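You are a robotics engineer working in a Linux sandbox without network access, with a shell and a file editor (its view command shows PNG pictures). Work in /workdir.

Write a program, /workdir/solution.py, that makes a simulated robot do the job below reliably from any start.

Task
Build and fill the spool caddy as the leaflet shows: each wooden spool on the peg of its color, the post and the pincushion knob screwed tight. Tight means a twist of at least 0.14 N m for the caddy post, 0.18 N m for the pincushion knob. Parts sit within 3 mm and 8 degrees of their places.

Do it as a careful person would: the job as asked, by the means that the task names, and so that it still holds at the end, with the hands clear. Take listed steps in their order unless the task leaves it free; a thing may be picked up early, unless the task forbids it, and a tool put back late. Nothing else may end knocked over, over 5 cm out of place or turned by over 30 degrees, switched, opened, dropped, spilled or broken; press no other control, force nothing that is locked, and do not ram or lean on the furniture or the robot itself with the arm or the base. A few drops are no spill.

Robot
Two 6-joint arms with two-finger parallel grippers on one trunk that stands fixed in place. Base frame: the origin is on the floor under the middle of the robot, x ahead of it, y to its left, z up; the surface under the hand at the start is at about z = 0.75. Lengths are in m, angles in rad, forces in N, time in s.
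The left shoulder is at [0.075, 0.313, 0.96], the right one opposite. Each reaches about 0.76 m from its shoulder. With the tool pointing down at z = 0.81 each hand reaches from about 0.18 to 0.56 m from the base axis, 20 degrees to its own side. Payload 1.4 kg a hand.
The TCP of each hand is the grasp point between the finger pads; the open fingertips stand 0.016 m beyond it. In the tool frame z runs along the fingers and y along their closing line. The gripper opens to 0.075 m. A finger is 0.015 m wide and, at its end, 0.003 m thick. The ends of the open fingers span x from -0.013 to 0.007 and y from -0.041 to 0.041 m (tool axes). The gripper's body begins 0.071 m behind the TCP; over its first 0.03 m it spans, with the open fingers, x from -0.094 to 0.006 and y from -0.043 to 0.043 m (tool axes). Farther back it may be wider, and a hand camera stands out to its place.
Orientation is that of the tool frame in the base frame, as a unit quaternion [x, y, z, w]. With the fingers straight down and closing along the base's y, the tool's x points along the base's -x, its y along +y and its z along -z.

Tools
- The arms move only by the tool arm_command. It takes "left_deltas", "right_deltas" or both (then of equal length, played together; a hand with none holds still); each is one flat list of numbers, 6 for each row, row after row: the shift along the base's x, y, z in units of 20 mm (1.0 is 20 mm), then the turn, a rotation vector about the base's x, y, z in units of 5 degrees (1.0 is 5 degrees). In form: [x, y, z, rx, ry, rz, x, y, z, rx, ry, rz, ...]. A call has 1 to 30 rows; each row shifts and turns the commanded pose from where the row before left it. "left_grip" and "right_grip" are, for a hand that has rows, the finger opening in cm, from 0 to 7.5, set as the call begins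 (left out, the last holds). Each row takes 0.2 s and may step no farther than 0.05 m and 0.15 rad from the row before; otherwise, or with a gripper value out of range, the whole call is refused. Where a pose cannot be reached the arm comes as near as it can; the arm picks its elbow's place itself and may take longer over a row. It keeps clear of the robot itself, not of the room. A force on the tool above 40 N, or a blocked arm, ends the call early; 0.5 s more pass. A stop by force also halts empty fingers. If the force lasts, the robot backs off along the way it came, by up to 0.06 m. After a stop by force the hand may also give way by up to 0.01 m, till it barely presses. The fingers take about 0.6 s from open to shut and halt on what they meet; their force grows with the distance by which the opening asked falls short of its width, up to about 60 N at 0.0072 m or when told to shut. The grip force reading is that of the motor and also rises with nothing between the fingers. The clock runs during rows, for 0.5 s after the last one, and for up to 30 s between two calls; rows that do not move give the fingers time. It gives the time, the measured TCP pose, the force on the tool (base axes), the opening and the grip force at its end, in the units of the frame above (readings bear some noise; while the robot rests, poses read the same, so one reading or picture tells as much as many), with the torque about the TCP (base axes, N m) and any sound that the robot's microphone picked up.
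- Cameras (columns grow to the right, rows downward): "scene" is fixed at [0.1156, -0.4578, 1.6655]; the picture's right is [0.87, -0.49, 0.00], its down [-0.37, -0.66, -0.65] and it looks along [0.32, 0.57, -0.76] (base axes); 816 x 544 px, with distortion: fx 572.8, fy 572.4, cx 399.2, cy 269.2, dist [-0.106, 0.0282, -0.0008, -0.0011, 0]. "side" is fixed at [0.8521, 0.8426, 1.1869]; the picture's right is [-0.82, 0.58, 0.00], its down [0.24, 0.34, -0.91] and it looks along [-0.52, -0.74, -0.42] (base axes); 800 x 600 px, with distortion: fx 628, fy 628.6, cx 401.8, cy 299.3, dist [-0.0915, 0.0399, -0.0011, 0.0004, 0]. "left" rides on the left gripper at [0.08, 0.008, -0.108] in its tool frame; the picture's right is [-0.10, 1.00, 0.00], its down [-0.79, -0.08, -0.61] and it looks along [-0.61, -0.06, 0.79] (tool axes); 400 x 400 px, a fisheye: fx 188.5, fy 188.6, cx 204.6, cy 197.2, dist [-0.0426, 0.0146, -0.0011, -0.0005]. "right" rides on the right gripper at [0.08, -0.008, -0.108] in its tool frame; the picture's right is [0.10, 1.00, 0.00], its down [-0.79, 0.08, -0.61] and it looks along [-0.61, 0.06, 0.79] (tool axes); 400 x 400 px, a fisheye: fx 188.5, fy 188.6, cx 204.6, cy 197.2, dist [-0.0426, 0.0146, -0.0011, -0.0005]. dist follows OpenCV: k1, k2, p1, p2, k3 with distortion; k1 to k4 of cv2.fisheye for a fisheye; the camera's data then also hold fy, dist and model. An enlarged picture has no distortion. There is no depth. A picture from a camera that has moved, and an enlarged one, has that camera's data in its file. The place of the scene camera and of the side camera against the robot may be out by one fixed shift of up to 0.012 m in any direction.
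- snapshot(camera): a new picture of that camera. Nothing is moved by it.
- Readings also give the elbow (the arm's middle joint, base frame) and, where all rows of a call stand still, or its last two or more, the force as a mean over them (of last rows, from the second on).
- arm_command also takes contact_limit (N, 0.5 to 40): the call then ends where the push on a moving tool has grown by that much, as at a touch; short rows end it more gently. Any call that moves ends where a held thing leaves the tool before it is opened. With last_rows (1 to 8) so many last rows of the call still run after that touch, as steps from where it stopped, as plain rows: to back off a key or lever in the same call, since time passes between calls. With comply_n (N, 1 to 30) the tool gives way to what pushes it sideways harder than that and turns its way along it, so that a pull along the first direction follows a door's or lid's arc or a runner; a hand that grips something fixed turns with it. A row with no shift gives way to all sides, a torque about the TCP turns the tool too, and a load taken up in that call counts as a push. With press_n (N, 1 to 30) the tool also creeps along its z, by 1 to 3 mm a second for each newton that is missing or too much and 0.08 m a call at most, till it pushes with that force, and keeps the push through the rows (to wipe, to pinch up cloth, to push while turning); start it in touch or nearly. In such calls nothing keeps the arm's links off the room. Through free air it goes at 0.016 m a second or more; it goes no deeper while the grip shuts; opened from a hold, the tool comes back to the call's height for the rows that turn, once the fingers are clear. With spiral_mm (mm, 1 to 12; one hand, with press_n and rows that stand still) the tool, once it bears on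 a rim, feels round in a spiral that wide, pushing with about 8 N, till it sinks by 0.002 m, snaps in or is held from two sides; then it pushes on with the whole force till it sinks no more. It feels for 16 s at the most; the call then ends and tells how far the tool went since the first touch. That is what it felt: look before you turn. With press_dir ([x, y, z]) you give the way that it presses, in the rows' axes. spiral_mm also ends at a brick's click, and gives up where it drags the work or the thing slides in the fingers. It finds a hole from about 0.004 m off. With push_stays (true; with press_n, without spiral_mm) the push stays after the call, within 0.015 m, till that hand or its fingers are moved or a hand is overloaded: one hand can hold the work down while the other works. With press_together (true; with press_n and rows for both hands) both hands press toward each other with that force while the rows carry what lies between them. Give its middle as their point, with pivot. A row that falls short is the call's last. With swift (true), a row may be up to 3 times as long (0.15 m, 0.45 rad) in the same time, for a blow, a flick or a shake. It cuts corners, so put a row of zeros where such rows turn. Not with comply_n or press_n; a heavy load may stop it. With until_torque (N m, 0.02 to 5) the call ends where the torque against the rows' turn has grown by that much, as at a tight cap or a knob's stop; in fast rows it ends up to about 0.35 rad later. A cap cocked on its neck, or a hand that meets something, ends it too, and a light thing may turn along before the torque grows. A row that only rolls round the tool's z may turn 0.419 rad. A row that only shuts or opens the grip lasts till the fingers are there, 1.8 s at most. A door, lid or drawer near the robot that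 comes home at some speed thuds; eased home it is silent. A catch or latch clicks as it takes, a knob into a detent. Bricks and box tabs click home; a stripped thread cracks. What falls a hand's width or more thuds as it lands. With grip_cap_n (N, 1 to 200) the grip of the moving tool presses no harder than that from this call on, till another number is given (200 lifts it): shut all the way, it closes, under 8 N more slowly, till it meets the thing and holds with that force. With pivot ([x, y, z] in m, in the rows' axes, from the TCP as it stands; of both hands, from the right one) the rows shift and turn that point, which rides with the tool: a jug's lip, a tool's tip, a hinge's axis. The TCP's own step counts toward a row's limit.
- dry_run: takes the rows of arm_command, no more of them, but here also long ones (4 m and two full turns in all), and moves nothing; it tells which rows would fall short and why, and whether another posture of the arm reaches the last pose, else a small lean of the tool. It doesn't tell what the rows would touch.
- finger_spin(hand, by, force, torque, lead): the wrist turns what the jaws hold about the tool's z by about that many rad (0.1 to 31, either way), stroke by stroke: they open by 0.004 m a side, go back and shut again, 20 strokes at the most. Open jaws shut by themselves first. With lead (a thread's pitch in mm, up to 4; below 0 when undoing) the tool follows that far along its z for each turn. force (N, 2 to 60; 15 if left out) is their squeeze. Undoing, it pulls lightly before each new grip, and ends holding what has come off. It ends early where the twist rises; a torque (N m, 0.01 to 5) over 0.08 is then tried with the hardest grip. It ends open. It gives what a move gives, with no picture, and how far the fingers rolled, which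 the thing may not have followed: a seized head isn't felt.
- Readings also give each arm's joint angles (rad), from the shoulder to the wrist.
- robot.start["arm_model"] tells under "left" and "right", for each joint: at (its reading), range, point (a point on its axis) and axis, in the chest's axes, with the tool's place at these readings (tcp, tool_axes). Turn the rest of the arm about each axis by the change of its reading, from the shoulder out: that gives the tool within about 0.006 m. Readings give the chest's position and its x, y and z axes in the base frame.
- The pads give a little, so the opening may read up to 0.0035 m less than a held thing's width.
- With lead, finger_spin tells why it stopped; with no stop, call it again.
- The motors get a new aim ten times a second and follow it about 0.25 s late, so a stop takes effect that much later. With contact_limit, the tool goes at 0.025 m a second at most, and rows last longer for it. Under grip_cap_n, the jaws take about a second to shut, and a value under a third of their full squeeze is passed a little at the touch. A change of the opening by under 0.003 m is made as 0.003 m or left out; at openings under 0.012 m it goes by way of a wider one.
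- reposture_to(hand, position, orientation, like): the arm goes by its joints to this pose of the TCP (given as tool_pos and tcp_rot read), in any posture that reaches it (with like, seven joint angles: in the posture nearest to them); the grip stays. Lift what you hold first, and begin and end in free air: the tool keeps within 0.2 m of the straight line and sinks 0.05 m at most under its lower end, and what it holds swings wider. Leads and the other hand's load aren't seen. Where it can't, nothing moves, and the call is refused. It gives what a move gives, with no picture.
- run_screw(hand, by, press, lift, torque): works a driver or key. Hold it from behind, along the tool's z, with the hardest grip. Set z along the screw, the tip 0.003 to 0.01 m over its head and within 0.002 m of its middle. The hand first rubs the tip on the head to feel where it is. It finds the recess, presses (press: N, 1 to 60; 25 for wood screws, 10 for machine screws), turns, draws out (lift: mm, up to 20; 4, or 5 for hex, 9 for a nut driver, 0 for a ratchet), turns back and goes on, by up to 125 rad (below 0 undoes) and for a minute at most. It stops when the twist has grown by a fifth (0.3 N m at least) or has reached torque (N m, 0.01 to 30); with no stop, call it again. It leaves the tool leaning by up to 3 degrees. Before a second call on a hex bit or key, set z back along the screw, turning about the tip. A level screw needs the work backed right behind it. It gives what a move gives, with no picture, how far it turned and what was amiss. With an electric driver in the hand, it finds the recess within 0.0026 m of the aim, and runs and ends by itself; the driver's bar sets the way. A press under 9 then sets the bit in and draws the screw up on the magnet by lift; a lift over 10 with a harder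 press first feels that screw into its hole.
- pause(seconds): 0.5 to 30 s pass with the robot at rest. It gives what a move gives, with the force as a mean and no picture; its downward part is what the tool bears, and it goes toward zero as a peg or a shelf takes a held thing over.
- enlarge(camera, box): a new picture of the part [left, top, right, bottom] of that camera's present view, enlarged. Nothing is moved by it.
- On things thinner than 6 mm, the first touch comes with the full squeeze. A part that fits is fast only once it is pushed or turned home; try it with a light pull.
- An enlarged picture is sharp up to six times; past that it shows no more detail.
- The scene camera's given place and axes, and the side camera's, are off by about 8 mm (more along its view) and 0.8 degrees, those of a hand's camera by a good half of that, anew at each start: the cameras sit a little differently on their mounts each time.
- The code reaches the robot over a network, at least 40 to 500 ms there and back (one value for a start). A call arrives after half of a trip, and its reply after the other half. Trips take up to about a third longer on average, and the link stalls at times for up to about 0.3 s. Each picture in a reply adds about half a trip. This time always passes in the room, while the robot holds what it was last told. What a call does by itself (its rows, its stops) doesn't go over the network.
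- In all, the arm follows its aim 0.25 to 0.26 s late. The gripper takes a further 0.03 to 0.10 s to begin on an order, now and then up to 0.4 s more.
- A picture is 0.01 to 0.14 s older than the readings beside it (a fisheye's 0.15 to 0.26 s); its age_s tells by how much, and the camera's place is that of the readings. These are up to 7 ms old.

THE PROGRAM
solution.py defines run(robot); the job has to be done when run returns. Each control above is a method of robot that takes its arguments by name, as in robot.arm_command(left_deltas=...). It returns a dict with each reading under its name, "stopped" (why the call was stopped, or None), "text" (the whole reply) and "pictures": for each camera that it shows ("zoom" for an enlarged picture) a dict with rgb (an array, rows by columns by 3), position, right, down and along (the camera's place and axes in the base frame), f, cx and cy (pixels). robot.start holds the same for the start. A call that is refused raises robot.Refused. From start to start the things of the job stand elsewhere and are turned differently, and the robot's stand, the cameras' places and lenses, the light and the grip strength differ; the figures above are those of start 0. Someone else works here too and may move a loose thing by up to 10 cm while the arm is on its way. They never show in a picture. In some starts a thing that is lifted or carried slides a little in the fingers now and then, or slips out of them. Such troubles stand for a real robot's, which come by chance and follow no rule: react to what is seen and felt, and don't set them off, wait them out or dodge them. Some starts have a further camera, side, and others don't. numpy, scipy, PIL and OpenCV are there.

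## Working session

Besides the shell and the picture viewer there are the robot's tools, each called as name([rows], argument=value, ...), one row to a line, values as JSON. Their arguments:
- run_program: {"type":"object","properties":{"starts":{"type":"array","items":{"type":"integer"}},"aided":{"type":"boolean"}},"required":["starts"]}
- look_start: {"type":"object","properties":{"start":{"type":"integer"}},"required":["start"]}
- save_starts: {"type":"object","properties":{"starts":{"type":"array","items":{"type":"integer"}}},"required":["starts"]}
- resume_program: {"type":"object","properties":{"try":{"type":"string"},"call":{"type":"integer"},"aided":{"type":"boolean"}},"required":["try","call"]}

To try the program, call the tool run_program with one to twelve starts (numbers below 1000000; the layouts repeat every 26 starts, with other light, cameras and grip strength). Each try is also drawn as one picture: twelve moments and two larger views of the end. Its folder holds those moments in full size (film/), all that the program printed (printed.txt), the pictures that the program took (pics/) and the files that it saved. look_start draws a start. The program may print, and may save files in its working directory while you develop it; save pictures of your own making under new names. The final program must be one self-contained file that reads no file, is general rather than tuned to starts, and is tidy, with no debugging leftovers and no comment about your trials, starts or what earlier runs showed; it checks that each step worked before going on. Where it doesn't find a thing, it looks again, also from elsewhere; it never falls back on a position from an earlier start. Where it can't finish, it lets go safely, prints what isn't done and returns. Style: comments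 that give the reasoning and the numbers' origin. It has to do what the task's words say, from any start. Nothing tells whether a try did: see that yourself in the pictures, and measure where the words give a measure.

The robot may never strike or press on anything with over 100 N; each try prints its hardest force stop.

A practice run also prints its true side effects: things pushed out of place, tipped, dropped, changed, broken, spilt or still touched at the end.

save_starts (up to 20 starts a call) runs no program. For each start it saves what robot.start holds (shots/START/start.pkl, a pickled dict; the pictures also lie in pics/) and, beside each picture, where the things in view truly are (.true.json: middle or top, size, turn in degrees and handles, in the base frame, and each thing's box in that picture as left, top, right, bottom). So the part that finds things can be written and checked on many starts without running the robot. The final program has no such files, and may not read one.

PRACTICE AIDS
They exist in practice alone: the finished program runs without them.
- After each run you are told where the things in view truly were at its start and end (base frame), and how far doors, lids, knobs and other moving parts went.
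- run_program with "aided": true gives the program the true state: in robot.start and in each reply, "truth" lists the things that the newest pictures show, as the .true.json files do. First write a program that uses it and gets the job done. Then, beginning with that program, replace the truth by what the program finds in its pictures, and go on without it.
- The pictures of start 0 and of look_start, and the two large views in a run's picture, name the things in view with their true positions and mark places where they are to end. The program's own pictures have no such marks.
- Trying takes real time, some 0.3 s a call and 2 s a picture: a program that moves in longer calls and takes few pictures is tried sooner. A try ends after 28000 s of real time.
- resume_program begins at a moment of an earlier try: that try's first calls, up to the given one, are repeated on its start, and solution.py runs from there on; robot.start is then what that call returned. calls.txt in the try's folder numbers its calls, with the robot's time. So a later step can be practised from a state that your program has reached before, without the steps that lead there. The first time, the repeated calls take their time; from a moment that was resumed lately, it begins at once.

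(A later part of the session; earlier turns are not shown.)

run_program(starts=[0,6,10,11,13,14,1,2,4,7,9,12], aided=true)

```text
start 0: the program ran to its end; ended at 631 s after 457 calls; force stops 8, the hardest at 40 N; side effects: sc purple is still touched; picture: runs/027_start0/film.png
truly, at the start (base frame, m): caddy base middle [0.523, 0.092, 0.775], turned -101.0 degrees; green wooden spool middle [0.516, 0.353, 0.779], turned -168.0 degrees; white wooden spool middle [0.47, 0.315, 0.779], turned 180.0 degrees; red wooden spool middle [0.697, 0.357, 0.77], turned 95.0 degrees; purple wooden spool middle [0.486, 0.437, 0.764], turned 4.0 degrees; yellow wooden spool middle [0.525, 0.298, 0.779], turned -5.0 degrees; blue wooden spool middle [0.638, 0.457, 0.77], turned -156.0 degrees; orange wooden spool middle [0.379, 0.264, 0.77], turned -92.0 degrees; upper caddy tier middle [0.498, -0.105, 0.769], turned -90.0 degrees; pink-wound steel bobbin middle [0.454, -0.234, 0.765], turned -163.0 degrees; pink-wound steel bobbin middle [0.506, -0.221, 0.765], turned -90.0 degrees; pink-wound steel bobbin middle [0.433, -0.338, 0.756], turned 144.0 degrees; brass thimble middle [0.548, -0.241, 0.77], turned 180.0 degrees; caddy post middle [0.612, 0.27, 0.772], turned -32.0 degrees; pincushion knob middle [0.601, -0.133, 0.781], turned 55.0 degrees; spool board middle [0.53, 0.315, 0.754], turned -90.0 degrees
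truly, at the end (base frame, m): caddy base middle [0.51, 0.098, 0.775], turned 130.0 degrees; green wooden spool middle [0.447, 0.081, 0.79], turned 143.0 degrees; white wooden spool middle [0.574, 0.085, 0.79], turned 140.0 degrees; red wooden spool middle [0.56, 0.14, 0.79], turned 55.0 degrees; purple wooden spool middle [0.541, 0.039, 0.791], turned -173.0 degrees; yellow wooden spool middle [0.458, 0.137, 0.79], turned -33.0 degrees; blue wooden spool middle [0.638, 0.457, 0.77], turned -156.0 degrees; orange wooden spool middle [0.508, 0.163, 0.79], turned -121.0 degrees; upper caddy tier middle [0.498, -0.105, 0.769], turned -90.0 degrees; pink-wound steel bobbin middle [0.454, -0.234, 0.765], turned -163.0 degrees; pink-wound steel bobbin middle [0.506, -0.221, 0.765], turned -90.0 degrees; pink-wound steel bobbin middle [0.433, -0.338, 0.756], turned 144.0 degrees; brass thimble middle [0.548, -0.241, 0.77], turned 180.0 degrees; caddy post middle [0.51, 0.098, 0.825], turned 13.0 degrees; pincushion knob middle [0.601, -0.133, 0.781], turned 55.0 degrees; bobbin board middle [0.54, -0.145, 0.758], turned -90.0 degrees
Setback: the caddy base is not where it was.
Setback: the left arm was stopped: stopped in row 4 (left hand): the force on the tool passed its limit at 40 N (the readings are from after the stop); the commanded pose is now the measured one.
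Setback: the left arm was stopped: stopped in row 5 (left hand): the force on the tool passed its limit at 40 N (the readings are from after the stop); the commanded pose is now the measured one.
Setback: the left arm was stopped: stopped in row 3 (left hand): the force on the tool passed its limit at 40 N (the readings are from after the stop); the commanded pose is now the measured one.
Setback: the left arm was stopped: stopped in row 4 (left hand): the force on the tool passed its limit at 40 N (the readings are from after the stop); the commanded pose is now the measured one.
Setback: the left arm was stopped: stopped in row 5 (left hand): the force on the tool passed its limit at 40 N (the readings are from after the stop); the commanded pose is now the measured one.
Setback: the left arm was stopped: stopped in row 5 (left hand): the force on the tool passed its limit at 40 N (the readings are from after the stop); the commanded pose is now the measured one.
Setback: the left arm was stopped: stopped in row 4 (left hand): the force on the tool passed its limit at 40 N (the readings are from after the stop); the commanded pose is now the measured one.
Setback: the left arm was stopped: stopped in row 5 (left hand): the force on the tool passed its limit at 40 N (the readings are from after the stop); the commanded pose is now the measured one.

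start 6: the program ran to its end; ended at 1625 s after 889 calls; force stops 0; side effects: none; picture: runs/027_start6/film.png
truly, at the start (base frame, m): caddy base middle [0.525, 0.09, 0.775], turned -90.0 degrees; green wooden spool middle [0.473, 0.383, 0.779], turned -179.0 degrees; white wooden spool middle [0.474, 0.323, 0.779], turned -179.0 degrees; red wooden spool middle [0.533, 0.249, 0.779], turned -66.0 degrees; purple wooden spool middle [0.496, 0.459, 0.764], turned -7.0 degrees; yellow wooden spool middle [0.534, 0.324, 0.779], turned -179.0 degrees; blue wooden spool middle [0.704, 0.341, 0.77], turned 0.0 degrees; orange wooden spool middle [0.398, 0.429, 0.77], turned -61.0 degrees; upper caddy tier middle [0.498, -0.105, 0.769], turned -90.0 degrees; pink-wound steel bobbin middle [0.476, -0.188, 0.765], turned -88.0 degrees; pink-wound steel bobbin middle [0.515, -0.205, 0.765], turned 180.0 degrees; pink-wound steel bobbin middle [0.511, -0.343, 0.756], turned -90.0 degrees; brass thimble middle [0.637, -0.003, 0.761], turned 5.0 degrees; caddy post middle [0.412, 0.217, 0.764], turned -111.0 degrees; pincushion knob middle [0.761, -0.218, 0.772], turned -69.0 degrees; spool board middle [0.534, 0.324, 0.754], turned -89.0 degrees
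truly, at the end (base frame, m): caddy base middle [0.525, 0.108, 0.775], turned -92.0 degrees; green wooden spool middle [0.583, 0.078, 0.79], turned -99.0 degrees; white wooden spool middle [0.485, 0.161, 0.79], turned -80.0 degrees; red wooden spool middle [0.459, 0.11, 0.79], turned 42.0 degrees; purple wooden spool middle [0.542, 0.172, 0.79], turned -120.0 degrees; yellow wooden spool middle [0.538, 0.044, 0.79], turned -80.0 degrees; blue wooden spool middle [0.585, 0.135, 0.79], turned 120.0 degrees; orange wooden spool middle [0.482, 0.058, 0.79], turned 17.0 degrees; upper caddy tier middle [0.525, 0.108, 0.861], turned 88.0 degrees; pink-wound steel bobbin middle [0.553, 0.135, 0.863], turned 101.0 degrees; pink-wound steel bobbin middle [0.498, 0.137, 0.863], turned 96.0 degrees; pink-wound steel bobbin middle [0.551, 0.08, 0.863], turned 36.0 degrees; brass thimble middle [0.5, 0.081, 0.868], turned -45.0 degrees; caddy post middle [0.525, 0.108, 0.825], turned 60.0 degrees; pincushion knob middle [0.525, 0.108, 0.89], turned 57.0 degrees; spool board middle [0.534, 0.324, 0.754], turned -89.0 degrees
Setback: the fingers missed the bobbin.
Setback: the thimble does not sit right.
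The caddy is built and filled.

start 10: the program ran to its end; ended at 1327 s after 783 calls; force stops 0; side effects: none; picture: runs/027_start10/film.png
truly, at the start (base frame, m): caddy base middle [0.544, 0.101, 0.775], turned -98.0 degrees; green wooden spool middle [0.515, 0.408, 0.779], turned -172.0 degrees; white wooden spool middle [0.47, 0.315, 0.779], turned 180.0 degrees; red wooden spool middle [0.317, 0.155, 0.77], turned -33.0 degrees; purple wooden spool middle [0.446, 0.373, 0.779], turned -63.0 degrees; yellow wooden spool middle [0.53, 0.315, 0.779], turned 180.0 degrees; blue wooden spool middle [0.572, 0.45, 0.77], turned 71.0 degrees; orange wooden spool middle [0.298, 0.418, 0.77], turned 97.0 degrees; upper caddy tier middle [0.498, -0.105, 0.769], turned -90.0 degrees; pink-wound steel bobbin middle [0.465, -0.205, 0.765], turned 180.0 degrees; pink-wound steel bobbin middle [0.515, -0.205, 0.765], turned 180.0 degrees; pink-wound steel bobbin middle [0.323, 0.015, 0.756], turned 67.0 degrees; brass thimble middle [0.63, -0.332, 0.761], turned 3.0 degrees; caddy post middle [0.303, 0.216, 0.764], turned -43.0 degrees; pincushion knob middle [0.745, -0.172, 0.772], turned 64.0 degrees; spool board middle [0.53, 0.315, 0.754], turned -90.0 degrees
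truly, at the end (base frame, m): caddy base middle [0.543, 0.103, 0.775], turned 18.0 degrees; green wooden spool middle [0.552, 0.167, 0.79], turned 7.0 degrees; white wooden spool middle [0.506, 0.048, 0.79], turned 141.0 degrees; red wooden spool middle [0.563, 0.04, 0.79], turned -154.0 degrees; purple wooden spool middle [0.478, 0.096, 0.79], turned 30.0 degrees; yellow wooden spool middle [0.6, 0.136, 0.79], turned 18.0 degrees; blue wooden spool middle [0.498, 0.15, 0.79], turned 29.0 degrees; orange wooden spool middle [0.605, 0.079, 0.79], turned -23.0 degrees; upper caddy tier middle [0.543, 0.103, 0.861], turned -73.0 degrees; pink-wound steel bobbin middle [0.525, 0.069, 0.863], turned -151.0 degrees; pink-wound steel bobbin middle [0.572, 0.13, 0.863], turned -164.0 degrees; pink-wound steel bobbin middle [0.509, 0.121, 0.863], turned 93.0 degrees; brass thimble middle [0.63, -0.332, 0.761], turned 3.0 degrees; caddy post middle [0.543, 0.103, 0.825], turned -46.0 degrees; pincushion knob middle [0.756, -0.168, 0.772], turned 61.0 degrees; spool caddy leaflet middle [0.767, 0.1, 0.883], turned -91.0 degrees
Setback: the left arm was stopped: it cannot go on that way.
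Setback: the left arm was stopped: it cannot go on that way.
Setback: the white spool is not to be seen in the hand.
Setback: no hand can get at the pincushion knob.
Setback: no hand can get at the pincushion knob.
Setback: no hand can get at the pincushion knob.
Setback: no hand can get at the pincushion knob.
Setback: the fingers missed the pincushion knob.
Setback: the bobbin does not sit right.

start 11: the program ran to its end; ended at 1401 s after 822 calls; force stops 0; side effects: none; picture: runs/027_start11/film.png
truly, at the start (base frame, m): caddy base middle [0.527, 0.042, 0.775], turned -84.0 degrees; green wooden spool middle [0.458, 0.332, 0.779], turned -179.0 degrees; white wooden spool middle [0.459, 0.272, 0.779], turned -179.0 degrees; red wooden spool middle [0.593, 0.202, 0.779], turned 133.0 degrees; purple wooden spool middle [0.518, 0.333, 0.779], turned -179.0 degrees; yellow wooden spool middle [0.519, 0.273, 0.779], turned -179.0 degrees; blue wooden spool middle [0.338, 0.216, 0.77], turned -57.0 degrees; orange wooden spool middle [0.463, 0.18, 0.779], turned 31.0 degrees; upper caddy tier middle [0.498, -0.155, 0.769], turned -90.0 degrees; pink-wound steel bobbin middle [0.441, -0.233, 0.765], turned -8.0 degrees; pink-wound steel bobbin middle [0.522, -0.241, 0.765], turned -162.0 degrees; pink-wound steel bobbin middle [0.433, -0.362, 0.756], turned 152.0 degrees; brass thimble middle [0.522, -0.33, 0.761], turned -81.0 degrees; caddy post middle [0.379, 0.098, 0.764], turned -115.0 degrees; pincushion knob middle [0.591, -0.359, 0.772], turned -172.0 degrees; spool board middle [0.519, 0.273, 0.754], turned -89.0 degrees
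truly, at the end (base frame, m): caddy base middle [0.454, 0.049, 0.775], turned -87.0 degrees; green wooden spool middle [0.515, 0.024, 0.79], turned -115.0 degrees; white wooden spool middle [0.41, 0.098, 0.79], turned -113.0 degrees; red wooden spool middle [0.389, 0.046, 0.79], turned -131.0 degrees; purple wooden spool middle [0.465, 0.114, 0.79], turned -117.0 degrees; yellow wooden spool middle [0.473, -0.014, 0.79], turned -96.0 degrees; blue wooden spool middle [0.511, 0.081, 0.79], turned 18.0 degrees; orange wooden spool middle [0.417, -0.004, 0.79], turned 133.0 degrees; upper caddy tier middle [0.454, 0.049, 0.861], turned 3.0 degrees; pink-wound steel bobbin middle [0.48, 0.078, 0.863], turned -165.0 degrees; pink-wound steel bobbin middle [0.483, 0.024, 0.863], turned -78.0 degrees; pink-wound steel bobbin middle [0.426, 0.075, 0.863], turned 114.0 degrees; brass thimble middle [0.429, 0.022, 0.868], turned -16.0 degrees; caddy post middle [0.454, 0.049, 0.825], turned -146.0 degrees; pincushion knob middle [0.454, 0.049, 0.89], turned -34.0 degrees; spool board middle [0.519, 0.273, 0.754], turned -89.0 degrees
Setback: the fingers missed the bobbin.
The caddy is built and filled.

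start 13: the program ran to its end; ended at 1480 s after 820 calls; force stops 0; side effects: none; picture: runs/027_start13/film.png
truly, at the start (base frame, m): caddy base middle [0.541, 0.189, 0.775], turned -90.0 degrees; green wooden spool middle [0.472, 0.538, 0.764], turned 0.0 degrees; white wooden spool middle [0.469, 0.428, 0.779], turned -28.0 degrees; red wooden spool middle [0.39, 0.297, 0.77], turned -17.0 degrees; purple wooden spool middle [0.532, 0.477, 0.779], turned -178.0 degrees; yellow wooden spool middle [0.533, 0.417, 0.779], turned -178.0 degrees; blue wooden spool middle [0.406, 0.116, 0.77], turned -110.0 degrees; orange wooden spool middle [0.725, 0.485, 0.77], turned -21.0 degrees; upper caddy tier middle [0.562, -0.005, 0.769], turned 118.0 degrees; pink-wound steel bobbin middle [0.511, -0.135, 0.765], turned 70.0 degrees; pink-wound steel bobbin middle [0.463, -0.149, 0.765], turned -77.0 degrees; pink-wound steel bobbin middle [0.37, 0.066, 0.756], turned -76.0 degrees; brass thimble middle [0.514, -0.203, 0.761], turned -179.0 degrees; caddy post middle [0.576, 0.324, 0.771], turned -161.0 degrees; pincushion knob middle [0.752, -0.11, 0.772], turned -59.0 degrees; spool board middle [0.533, 0.417, 0.754], turned -88.0 degrees
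truly, at the end (base frame, m): caddy base middle [0.541, 0.187, 0.775], turned -91.0 degrees; green wooden spool middle [0.6, 0.158, 0.79], turned 63.0 degrees; white wooden spool middle [0.501, 0.24, 0.79], turned 65.0 degrees; red wooden spool middle [0.475, 0.189, 0.79], turned 82.0 degrees; purple wooden spool middle [0.557, 0.251, 0.79], turned -98.0 degrees; yellow wooden spool middle [0.555, 0.123, 0.79], turned -89.0 degrees; blue wooden spool middle [0.601, 0.215, 0.79], turned 0.0 degrees; orange wooden spool middle [0.5, 0.137, 0.79], turned 38.0 degrees; upper caddy tier middle [0.542, 0.187, 0.861], turned -91.0 degrees; pink-wound steel bobbin middle [0.569, 0.159, 0.863], turned -72.0 degrees; pink-wound steel bobbin middle [0.515, 0.215, 0.863], turned -151.0 degrees; pink-wound steel bobbin middle [0.57, 0.214, 0.863], turned -172.0 degrees; brass thimble middle [0.515, 0.16, 0.868], turned 172.0 degrees; caddy post middle [0.541, 0.187, 0.825], turned 67.0 degrees; pincushion knob middle [0.541, 0.187, 0.89], turned 58.0 degrees; spool board middle [0.536, 0.409, 0.754], turned -87.0 degrees
Setback: the bobbin cannot be lined up with its peg.
Setback: the thimble does not sit right.
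The caddy is built and filled.

start 14: the program ran to its end; ended at 1609 s after 1026 calls; force stops 0; side effects: none; picture: runs/027_start14/film.png
truly, at the start (base frame, m): caddy base middle [0.546, -0.03, 0.775], turned -86.0 degrees; green wooden spool middle [0.506, 0.338, 0.764], turned 2.0 degrees; white wooden spool middle [0.453, 0.228, 0.779], turned 126.0 degrees; red wooden spool middle [0.473, 0.085, 0.764], turned -177.0 degrees; purple wooden spool middle [0.529, 0.258, 0.779], turned -172.0 degrees; yellow wooden spool middle [0.53, 0.215, 0.779], turned 180.0 degrees; blue wooden spool middle [0.381, 0.312, 0.77], turned -172.0 degrees; orange wooden spool middle [0.502, 0.38, 0.77], turned -10.0 degrees; upper caddy tier middle [0.498, -0.205, 0.769], turned -90.0 degrees; pink-wound steel bobbin middle [0.488, -0.301, 0.765], turned -30.0 degrees; pink-wound steel bobbin middle [0.529, -0.343, 0.765], turned 12.0 degrees; pink-wound steel bobbin middle [0.477, -0.368, 0.756], turned 115.0 degrees; brass thimble middle [0.609, -0.265, 0.77], turned 96.0 degrees; caddy post middle [0.544, 0.352, 0.764], turned -24.0 degrees; pincushion knob middle [0.781, -0.304, 0.772], turned 45.0 degrees; spool board middle [0.53, 0.215, 0.754], turned -90.0 degrees
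truly, at the end (base frame, m): caddy base middle [0.533, -0.016, 0.775], turned -148.0 degrees; green wooden spool middle [0.54, -0.082, 0.79], turned -82.0 degrees; white wooden spool middle [0.555, 0.045, 0.79], turned 109.0 degrees; red wooden spool middle [0.498, 0.04, 0.79], turned 128.0 degrees; purple wooden spool middle [0.595, 0.005, 0.79], turned 129.0 degrees; yellow wooden spool middle [0.486, -0.063, 0.79], turned 94.0 degrees; blue wooden spool middle [0.589, -0.052, 0.79], turned 170.0 degrees; orange wooden spool middle [0.636, -0.089, 0.764], turned -121.0 degrees; upper caddy tier middle [0.533, -0.016, 0.861], turned -59.0 degrees; pink-wound steel bobbin middle [0.488, -0.301, 0.765], turned -30.0 degrees; pink-wound steel bobbin middle [0.529, -0.343, 0.765], turned 12.0 degrees; pink-wound steel bobbin middle [0.477, -0.368, 0.756], turned 115.0 degrees; brass thimble middle [0.609, -0.265, 0.77], turned 96.0 degrees; caddy post middle [0.533, -0.016, 0.825], turned 7.0 degrees; pincushion knob middle [0.781, -0.304, 0.772], turned 45.0 degrees; spool board middle [0.53, 0.215, 0.754], turned -90.0 degrees
Setback: no hand can get at the orange spool.
Setback: the fingers missed the orange spool.
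Setback: the fingers missed the orange spool.
Setback: the fingers missed the orange spool.
Setback: the fingers missed the orange spool.
Setback: no hand can get at the pincushion knob.
Setback: no hand can get at the pincushion knob.
Setback: no hand can get at the pincushion knob.
Setback: no hand can get at the pincushion knob.

start 1: the program ran to its end; ended at 1521 s after 887 calls; force stops 0; side effects: none; picture: runs/027_start1/film.png
truly, at the start (base frame, m): caddy base middle [0.533, 0.143, 0.775], turned -94.0 degrees; green wooden spool middle [0.457, 0.459, 0.779], turned 105.0 degrees; white wooden spool middle [0.47, 0.365, 0.779], turned 180.0 degrees; red wooden spool middle [0.648, 0.33, 0.773], turned 113.0 degrees; purple wooden spool middle [0.54, 0.451, 0.779], turned 20.0 degrees; yellow wooden spool middle [0.519, 0.375, 0.779], turned -1.0 degrees; blue wooden spool middle [0.382, 0.226, 0.77], turned 91.0 degrees; orange wooden spool middle [0.531, 0.288, 0.779], turned -90.0 degrees; upper caddy tier middle [0.498, -0.055, 0.769], turned -90.0 degrees; pink-wound steel bobbin middle [0.459, -0.169, 0.765], turned 145.0 degrees; pink-wound steel bobbin middle [0.515, -0.155, 0.765], turned 180.0 degrees; pink-wound steel bobbin middle [0.461, -0.27, 0.756], turned 41.0 degrees; brass thimble middle [0.718, -0.128, 0.761], turned -116.0 degrees; caddy post middle [0.373, 0.307, 0.764], turned -76.0 degrees; pincushion knob middle [0.399, -0.203, 0.772], turned -70.0 degrees; spool board middle [0.53, 0.365, 0.754], turned -90.0 degrees
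truly, at the end (base frame, m): caddy base middle [0.532, 0.146, 0.775], turned -96.0 degrees; green wooden spool middle [0.589, 0.112, 0.79], turned -180.0 degrees; white wooden spool middle [0.497, 0.202, 0.79], turned -83.0 degrees; red wooden spool middle [0.467, 0.154, 0.79], turned -133.0 degrees; purple wooden spool middle [0.554, 0.209, 0.79], turned 94.0 degrees; yellow wooden spool middle [0.54, 0.081, 0.79], turned 94.0 degrees; blue wooden spool middle [0.594, 0.168, 0.79], turned -174.0 degrees; orange wooden spool middle [0.486, 0.1, 0.79], turned 3.0 degrees; upper caddy tier middle [0.533, 0.147, 0.861], turned -6.0 degrees; pink-wound steel bobbin middle [0.509, 0.177, 0.863], turned 68.0 degrees; pink-wound steel bobbin middle [0.563, 0.171, 0.863], turned 91.0 degrees; pink-wound steel bobbin middle [0.557, 0.116, 0.863], turned -92.0 degrees; brass thimble middle [0.506, 0.122, 0.868], turned -143.0 degrees; caddy post middle [0.532, 0.146, 0.825], turned 173.0 degrees; pincushion knob middle [0.532, 0.146, 0.89], turned 72.0 degrees; spool board middle [0.53, 0.365, 0.754], turned -90.0 degrees
Setback: the hand does not get down to the caddy post.
The caddy is built and filled.

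start 2: the program ran to its end; ended at 1260 s after 720 calls; force stops 0; side effects: none; picture: runs/027_start2/film.png
truly, at the start (base frame, m): caddy base middle [0.548, 0.098, 0.775], turned -86.0 degrees; green wooden spool middle [0.453, 0.385, 0.779], turned 154.0 degrees; white wooden spool middle [0.441, 0.324, 0.779], turned 154.0 degrees; red wooden spool middle [0.332, 0.242, 0.77], turned -31.0 degrees; purple wooden spool middle [0.532, 0.348, 0.779], turned -164.0 degrees; yellow wooden spool middle [0.531, 0.295, 0.779], turned 15.0 degrees; blue wooden spool middle [0.646, 0.254, 0.772], turned 73.0 degrees; orange wooden spool middle [0.654, 0.392, 0.77], turned 94.0 degrees; upper caddy tier middle [0.498, -0.105, 0.769], turned -90.0 degrees; pink-wound steel bobbin middle [0.456, -0.195, 0.765], turned 88.0 degrees; pink-wound steel bobbin middle [0.515, -0.205, 0.765], turned -180.0 degrees; pink-wound steel bobbin middle [0.514, -0.327, 0.756], turned 112.0 degrees; brass thimble middle [0.719, -0.254, 0.761], turned 137.0 degrees; caddy post middle [0.608, 0.442, 0.764], turned 106.0 degrees; pincushion knob middle [0.611, -0.062, 0.781], turned -54.0 degrees; spool board middle [0.53, 0.315, 0.754], turned -90.0 degrees
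truly, at the end (base frame, m): caddy base middle [0.479, 0.119, 0.775], turned -88.0 degrees; green wooden spool middle [0.539, 0.092, 0.79], turned -132.0 degrees; white wooden spool middle [0.436, 0.168, 0.79], turned -153.0 degrees; red wooden spool middle [0.413, 0.116, 0.79], turned 80.0 degrees; purple wooden spool middle [0.491, 0.183, 0.79], turned -73.0 degrees; yellow wooden spool middle [0.496, 0.055, 0.79], turned 107.0 degrees; blue wooden spool middle [0.537, 0.149, 0.79], turned 155.0 degrees; orange wooden spool middle [0.44, 0.066, 0.79], turned -174.0 degrees; upper caddy tier middle [0.479, 0.119, 0.861], turned 3.0 degrees; pink-wound steel bobbin middle [0.504, 0.148, 0.863], turned 2.0 degrees; pink-wound steel bobbin middle [0.507, 0.093, 0.863], turned 21.0 degrees; pink-wound steel bobbin middle [0.45, 0.145, 0.863], turned 63.0 degrees; brass thimble middle [0.455, 0.09, 0.868], turned 149.0 degrees; caddy post middle [0.479, 0.119, 0.825], turned 93.0 degrees; pincushion knob middle [0.479, 0.119, 0.89], turned 62.0 degrees; spool board middle [0.53, 0.315, 0.754], turned -90.0 degrees
The caddy is built and filled.

start 4: the program ran to its end; ended at 1646 s after 927 calls; force stops 0; side effects: none; picture: runs/027_start4/film.png
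truly, at the start (base frame, m): caddy base middle [0.521, 0.018, 0.775], turned -92.0 degrees; green wooden spool middle [0.46, 0.307, 0.779], turned -169.0 degrees; white wooden spool middle [0.472, 0.248, 0.779], turned -169.0 degrees; red wooden spool middle [0.609, 0.278, 0.779], turned 176.0 degrees; purple wooden spool middle [0.519, 0.318, 0.779], turned -169.0 degrees; yellow wooden spool middle [0.531, 0.26, 0.779], turned -169.0 degrees; blue wooden spool middle [0.681, 0.319, 0.77], turned 92.0 degrees; orange wooden spool middle [0.525, 0.471, 0.77], turned 166.0 degrees; upper caddy tier middle [0.498, -0.155, 0.769], turned -90.0 degrees; pink-wound steel bobbin middle [0.442, -0.285, 0.765], turned -82.0 degrees; pink-wound steel bobbin middle [0.51, -0.297, 0.765], turned 20.0 degrees; pink-wound steel bobbin middle [0.3, -0.035, 0.756], turned -26.0 degrees; brass thimble middle [0.588, -0.299, 0.77], turned 146.0 degrees; caddy post middle [0.331, 0.377, 0.764], turned 156.0 degrees; pincushion knob middle [0.768, -0.232, 0.772], turned 23.0 degrees; spool board middle [0.531, 0.26, 0.754], turned -79.0 degrees
truly, at the end (base frame, m): caddy base middle [0.486, 0.029, 0.775], turned -85.0 degrees; green wooden spool middle [0.548, 0.006, 0.79], turned -72.0 degrees; white wooden spool middle [0.441, 0.076, 0.79], turned -99.0 degrees; red wooden spool middle [0.421, 0.023, 0.79], turned -79.0 degrees; purple wooden spool middle [0.495, 0.094, 0.79], turned -65.0 degrees; yellow wooden spool middle [0.507, -0.033, 0.79], turned -63.0 degrees; blue wooden spool middle [0.543, 0.062, 0.79], turned -164.0 degrees; orange wooden spool middle [0.45, -0.026, 0.79], turned -111.0 degrees; upper caddy tier middle [0.486, 0.028, 0.861], turned 95.0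 degrees; pink-wound steel bobbin middle [0.511, 0.058, 0.863], turned -141.0 degrees; pink-wound steel bobbin middle [0.516, 0.004, 0.863], turned 88.0 degrees; pink-wound steel bobbin middle [0.456, 0.053, 0.863], turned -120.0 degrees; brass thimble middle [0.464, 0.0, 0.868], turned -159.0 degrees; caddy post middle [0.486, 0.029, 0.825], turned 169.0 degrees; pincushion knob middle [0.486, 0.029, 0.89], turned 172.0 degrees; bobbin board middle [0.54, -0.195, 0.758], turned -90.0 degrees
Setback: no hand can get at the pincushion knob.
Setback: the bobbin cannot be lined up with its peg.
Setback: the bobbin sits badly in the hand.
Setback: the thimble does not sit right.
Setback: the thimble does not sit right.
Setback: the thimble does not sit right.
Setback: the thimble does not sit right.
Setback: the thimble does not sit right.
Setback: the thimble does not sit right.

start 7: the program ran to its end; ended at 1823 s after 1063 calls; force stops 0; side effects: none; picture: runs/027_start7/film.png
truly, at the start (base frame, m): caddy base middle [0.522, 0.18, 0.775], turned -8.0 degrees; green wooden spool middle [0.47, 0.475, 0.779], turned 180.0 degrees; white wooden spool middle [0.456, 0.422, 0.779], turned 65.0 degrees; red wooden spool middle [0.441, 0.339, 0.779], turned 49.0 degrees; purple wooden spool middle [0.53, 0.475, 0.779], turned 180.0 degrees; yellow wooden spool middle [0.519, 0.394, 0.779], turned -140.0 degrees; blue wooden spool middle [0.506, 0.338, 0.779], turned -73.0 degrees; orange wooden spool middle [0.284, 0.422, 0.77], turned 84.0 degrees; upper caddy tier middle [0.498, -0.005, 0.769], turned -90.0 degrees; pink-wound steel bobbin middle [0.458, -0.13, 0.765], turned -22.0 degrees; pink-wound steel bobbin middle [0.515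, -0.105, 0.765], turned -180.0 degrees; pink-wound steel bobbin middle [0.55, -0.163, 0.76], turned 177.0 degrees; brass thimble middle [0.306, 0.21, 0.761], turned -53.0 degrees; caddy post middle [0.594, 0.449, 0.773], turned -105.0 degrees; pincushion knob middle [0.694, -0.149, 0.772], turned -153.0 degrees; spool board middle [0.53, 0.415, 0.754], turned -90.0 degrees
truly, at the end (base frame, m): caddy base middle [0.518, 0.175, 0.775], turned -28.0 degrees; green wooden spool middle [0.572, 0.213, 0.79], turned -103.0 degrees; white wooden spool middle [0.453, 0.164, 0.79], turned 138.0 degrees; red wooden spool middle [0.486, 0.117, 0.79], turned 130.0 degrees; purple wooden spool middle [0.469, 0.218, 0.79], turned -139.0 degrees; yellow wooden spool middle [0.581, 0.158, 0.79], turned -57.0 degrees; blue wooden spool middle [0.521, 0.24, 0.79], turned -1.0 degrees; orange wooden spool middle [0.544, 0.114, 0.79], turned 136.0 degrees; upper caddy tier middle [0.518, 0.175, 0.861], turned 62.0 degrees; pink-wound steel bobbin middle [0.555, 0.186, 0.863], turned -111.0 degrees; pink-wound steel bobbin middle [0.487, 0.156, 0.867], turned -140.0 degrees; pink-wound steel bobbin middle [0.507, 0.212, 0.863], turned 153.0 degrees; brass thimble middle [0.526, 0.138, 0.868], turned -38.0 degrees; caddy post middle [0.518, 0.175, 0.825], turned 112.0 degrees; pincushion knob middle [0.518, 0.175, 0.89], turned -42.0 degrees; bobbin board middle [0.539, -0.044, 0.758], turned -91.0 degrees
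Setback: the left arm was stopped: stopped in row 5 (left hand): the held thing left the tool; the commanded pose is now the measured one.
Setback: the left arm was stopped: it cannot go on that way.
Setback: the bobbin is not to be seen in the hand.
Setback: the bobbin does not sit right.
Setback: no hand can get at the bobbin.
Setback: no hand can get at the bobbin.
Setback: no hand can get at the bobbin.
Setback: no hand can get at the bobbin.
Setback: the thimble does not sit right.

start 9: the program ran to its end; ended at 1462 s after 794 calls; force stops 0; side effects: none; picture: runs/027_start9/film.png
truly, at the start (base frame, m): caddy base middle [0.546, 0.125, 0.775], turned -97.0 degrees; green wooden spool middle [0.463, 0.439, 0.779], turned 179.0 degrees; white wooden spool middle [0.461, 0.379, 0.779], turned 179.0 degrees; red wooden spool middle [0.648, 0.49, 0.77], turned -100.0 degrees; purple wooden spool middle [0.459, 0.507, 0.764], turned -179.0 degrees; yellow wooden spool middle [0.521, 0.377, 0.779], turned 179.0 degrees; blue wooden spool middle [0.753, 0.41, 0.77], turned 105.0 degrees; orange wooden spool middle [0.302, 0.156, 0.77], turned 117.0 degrees; upper caddy tier middle [0.538, -0.064, 0.769], turned -20.0 degrees; pink-wound steel bobbin middle [0.451, -0.165, 0.765], turned 52.0 degrees; pink-wound steel bobbin middle [0.501, -0.158, 0.765], turned 16.0 degrees; pink-wound steel bobbin middle [0.415, 0.089, 0.756], turned 36.0 degrees; brass thimble middle [0.368, -0.226, 0.761], turned 156.0 degrees; caddy post middle [0.575, 0.308, 0.773], turned 36.0 degrees; pincushion knob middle [0.729, -0.154, 0.772], turned -160.0 degrees; bobbin board middle [0.54, -0.095, 0.758], turned -90.0 degrees
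truly, at the end (base frame, m): caddy base middle [0.54, 0.124, 0.775], turned 7.0 degrees; green wooden spool middle [0.561, 0.187, 0.79], turned -4.0 degrees; white wooden spool middle [0.467, 0.381, 0.779], turned 179.0 degrees; red wooden spool middle [0.547, 0.059, 0.79], turned 83.0 degrees; purple wooden spool middle [0.475, 0.131, 0.79], turned 105.0 degrees; yellow wooden spool middle [0.602, 0.146, 0.79], turned 48.0 degrees; blue wooden spool middle [0.753, 0.41, 0.77], turned 105.0 degrees; orange wooden spool middle [0.596, 0.089, 0.79], turned -8.0 degrees; upper caddy tier middle [0.538, -0.064, 0.769], turned -20.0 degrees; pink-wound steel bobbin middle [0.451, -0.165, 0.765], turned 52.0 degrees; pink-wound steel bobbin middle [0.501, -0.158, 0.765], turned 16.0 degrees; pink-wound steel bobbin middle [0.415, 0.089, 0.756], turned 36.0 degrees; brass thimble middle [0.368, -0.226, 0.761], turned 156.0 degrees; caddy post middle [0.54, 0.124, 0.825], turned -81.0 degrees; pincushion knob middle [0.729, -0.154, 0.772], turned -160.0 degrees; spool board middle [0.521, 0.377, 0.754], turned -91.0 degrees
Setback: the fingers missed the yellow spool.
Setback: the fingers missed the yellow spool.
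Setback: the fingers missed the white spool.
Setback: the fingers missed the white spool.
Setback: the fingers missed the white spool.
Setback: the fingers missed the white spool.
Setback: the fingers missed the white spool.
Setback: the hand does not get down to the purple spool.
Setback: the hand does not get down to the blue spool.

start 12: the program ran to its end; ended at 1825 s after 1006 calls; force stops 0; side effects: none; picture: runs/027_start12/film.png
truly, at the start (base frame, m): caddy base middle [0.52, 0.293, 0.775], turned -45.0 degrees; green wooden spool middle [0.23, 0.478, 0.77], turned 175.0 degrees; white wooden spool middle [0.322, 0.414, 0.779], turned -135.0 degrees; red wooden spool middle [0.428, 0.571, 0.77], turned -132.0 degrees; purple wooden spool middle [0.299, 0.494, 0.779], turned 43.0 degrees; yellow wooden spool middle [0.364, 0.456, 0.779], turned -135.0 degrees; blue wooden spool middle [0.437, 0.406, 0.779], turned 122.0 degrees; orange wooden spool middle [0.354, 0.299, 0.77], turned 138.0 degrees; upper caddy tier middle [0.639, 0.136, 0.769], turned -45.0 degrees; pink-wound steel bobbin middle [0.709, -0.019, 0.76], turned -144.0 degrees; pink-wound steel bobbin middle [0.695, 0.083, 0.765], turned -124.0 degrees; pink-wound steel bobbin middle [0.696, 0.242, 0.765], turned -122.0 degrees; brass thimble middle [0.534, 0.116, 0.761], turned -63.0 degrees; caddy post middle [0.493, 0.482, 0.764], turned 35.0 degrees; pincushion knob middle [0.444, 0.113, 0.772], turned -111.0 degrees; spool board middle [0.364, 0.456, 0.754], turned -45.0 degrees
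truly, at the end (base frame, m): caddy base middle [0.52, 0.29, 0.775], turned -64.0 degrees; green wooden spool middle [0.586, 0.292, 0.79], turned 170.0 degrees; white wooden spool middle [0.46, 0.318, 0.79], turned -80.0 degrees; red wooden spool middle [0.461, 0.261, 0.79], turned -68.0 degrees; purple wooden spool middle [0.504, 0.354, 0.79], turned 98.0 degrees; yellow wooden spool middle [0.561, 0.24, 0.79], turned -86.0 degrees; blue wooden spool middle [0.56, 0.342, 0.79], turned -121.0 degrees; orange wooden spool middle [0.506, 0.226, 0.79], turned -115.0 degrees; upper caddy tier middle [0.52, 0.29, 0.861], turned 116.0 degrees; pink-wound steel bobbin middle [0.483, 0.303, 0.863], turned -98.0 degrees; pink-wound steel bobbin middle [0.557, 0.277, 0.863], turned -127.0 degrees; pink-wound steel bobbin middle [0.533, 0.326, 0.863], turned 96.0 degrees; brass thimble middle [0.51, 0.253, 0.868], turned 23.0 degrees; caddy post middle [0.52, 0.29, 0.825], turned -138.0 degrees; pincushion knob middle [0.52, 0.29, 0.89], turned -4.0 degrees; spool board middle [0.364, 0.456, 0.754], turned -45.0 degrees
Setback: the fingers missed the bobbin.
Setback: the fingers missed the bobbin.
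Setback: the bobbin cannot be lined up with its peg.
Setback: the fingers missed the bobbin.
Setback: the fingers missed the bobbin.
Setback: the hand does not get down to the bobbin.
Setback: the bobbin cannot be lined up with its peg.
The caddy is built and filled.
```

```bash
cd /workdir; grep -h "real time" runs/027_start*/say.txt | tr '\n' ' '; echo; grep -h " enter " runs/027_start*/say.txt | awk '{print $4}' | sort | uniq -c; grep -h " enter " runs/027_start*/say.txt | grep -c "W:"; grep -h -c "wiggled down" runs/027_start*/say.txt | tr '\n' ' '; echo; grep -n -B14 -A8 "not where it was" runs/027_start0/say.txt | cut -c1-180
```

```text
[458 631] real time 1073.54 [888 1509] real time 2624.37 [784 1326] real time 2230.01 [823 1390] real time 2408.73 [1007 1816] real time 2825.40 [821 1468] real time 2517.89 [1027 1584] real time 2462.48 [721 1252] real time 2165.57 [928 1645] real time 2649.41 [890 1615] real time 2656.77 [1064 1822] real time 2826.76 [795 1462] real time 2417.01 
     14 BLOCKED
    151 OK
114
0 0 0 0 0 0 0 0 0 0 1 0 
71-[364 492]   hover [0.58 0.36 0.  ] [460 319 779] t0 ok
72-[365 495]   down err [1.68 0.87 1.35] F [0.4 2.2 3.4]
73-[368 498]   held [-0.4  0.1  0.2] swing 0.4 open 28.4/20.2 sup 0.86
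74-[370 502]   held [ 0.   -0.04  0.05] swing 0.1 open 28.4/20.2 sup 0.84
75-[372 502]   gauge [-3.16  1.45 41.32] lean [-0.06  0.79  0.  ] ++ sup 0.83 dheld [ 0.07 -0.05  0.2 ]
76-[375 505]   gauge [-0.42  0.21 34.76] lean [0.16 1.01 0.  ] ++ sup 0.86 dheld [-0.03  0.02  0.07]
77-[380 515]   enter OK 23:3.7@8 36:0.2@6 2:0.9@-2 W:1.4@-9
78-[386 520]   inspect [-0.08 -0.55 -0.29] lean [-0.01 -0.06  0.  ] +++ sup  dheld 
79-[386 520] STATE 5 after call 385
80-[386 520] plan purple [475 441 765] t90 left cost 1.27 seat pitch -25 open 44 q [ 0.58  1.12 -0.51  1.1  -0.39 -0.98] cpu 2.21
81-[390 530]   hover [-1.3   1.14 -0.03] [473 442 765] t90 ok
82-[391 533]   down err [-0.9  -0.37 -0.05] F [-4.1 -1.5  2.8]
83-[394 536]   held [ 0.71 -0.5   0.28] swing 1.6 open 29.0/20.2 sup 0.93
84-[397 546]   held [-0.01  0.26 -0.19] swing 0.7 open 29.0/20.2 sup 0.81
85:[398 546] PRINT Setback: the caddy base is not where it was.
86-[402 549]   held [ 0.02  0.01 -0.03] swing 0.0 open 29.0/20.2 sup 0.83
87-[404 559]   down err [ 0.14 -0.24  0.92] F [2.3 1.1 4.2]
88-[417 568] plan purple [480 280 779] t0 left cost 0.57 seat pitch 25 open 44 q [-0.04  0.51  0.4   0.15 -0.08  0.17] cpu 2.44
89-[419 580]   hover [-2.26  0.1   0.  ] [478 280 779] t0 ok
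90-[420 583]   down err [1.5  0.89 2.19] F [1.5 0.5 3.7]
91-[423 586]   held [-0.96 -0.33  0.81] swing 0.5 open 28.1/20.2 sup 0.89
92-[425 593]   held [ 0.    0.01 -0.06] swing 0.0 open 28.1/20.2 sup 0.80
93-[427 593]   gauge [-3.57  2.56 39.89] lean [-0.1   0.71  0.  ] -++ sup 0.79 dheld [ 0.04 -0.07  0.39]
```

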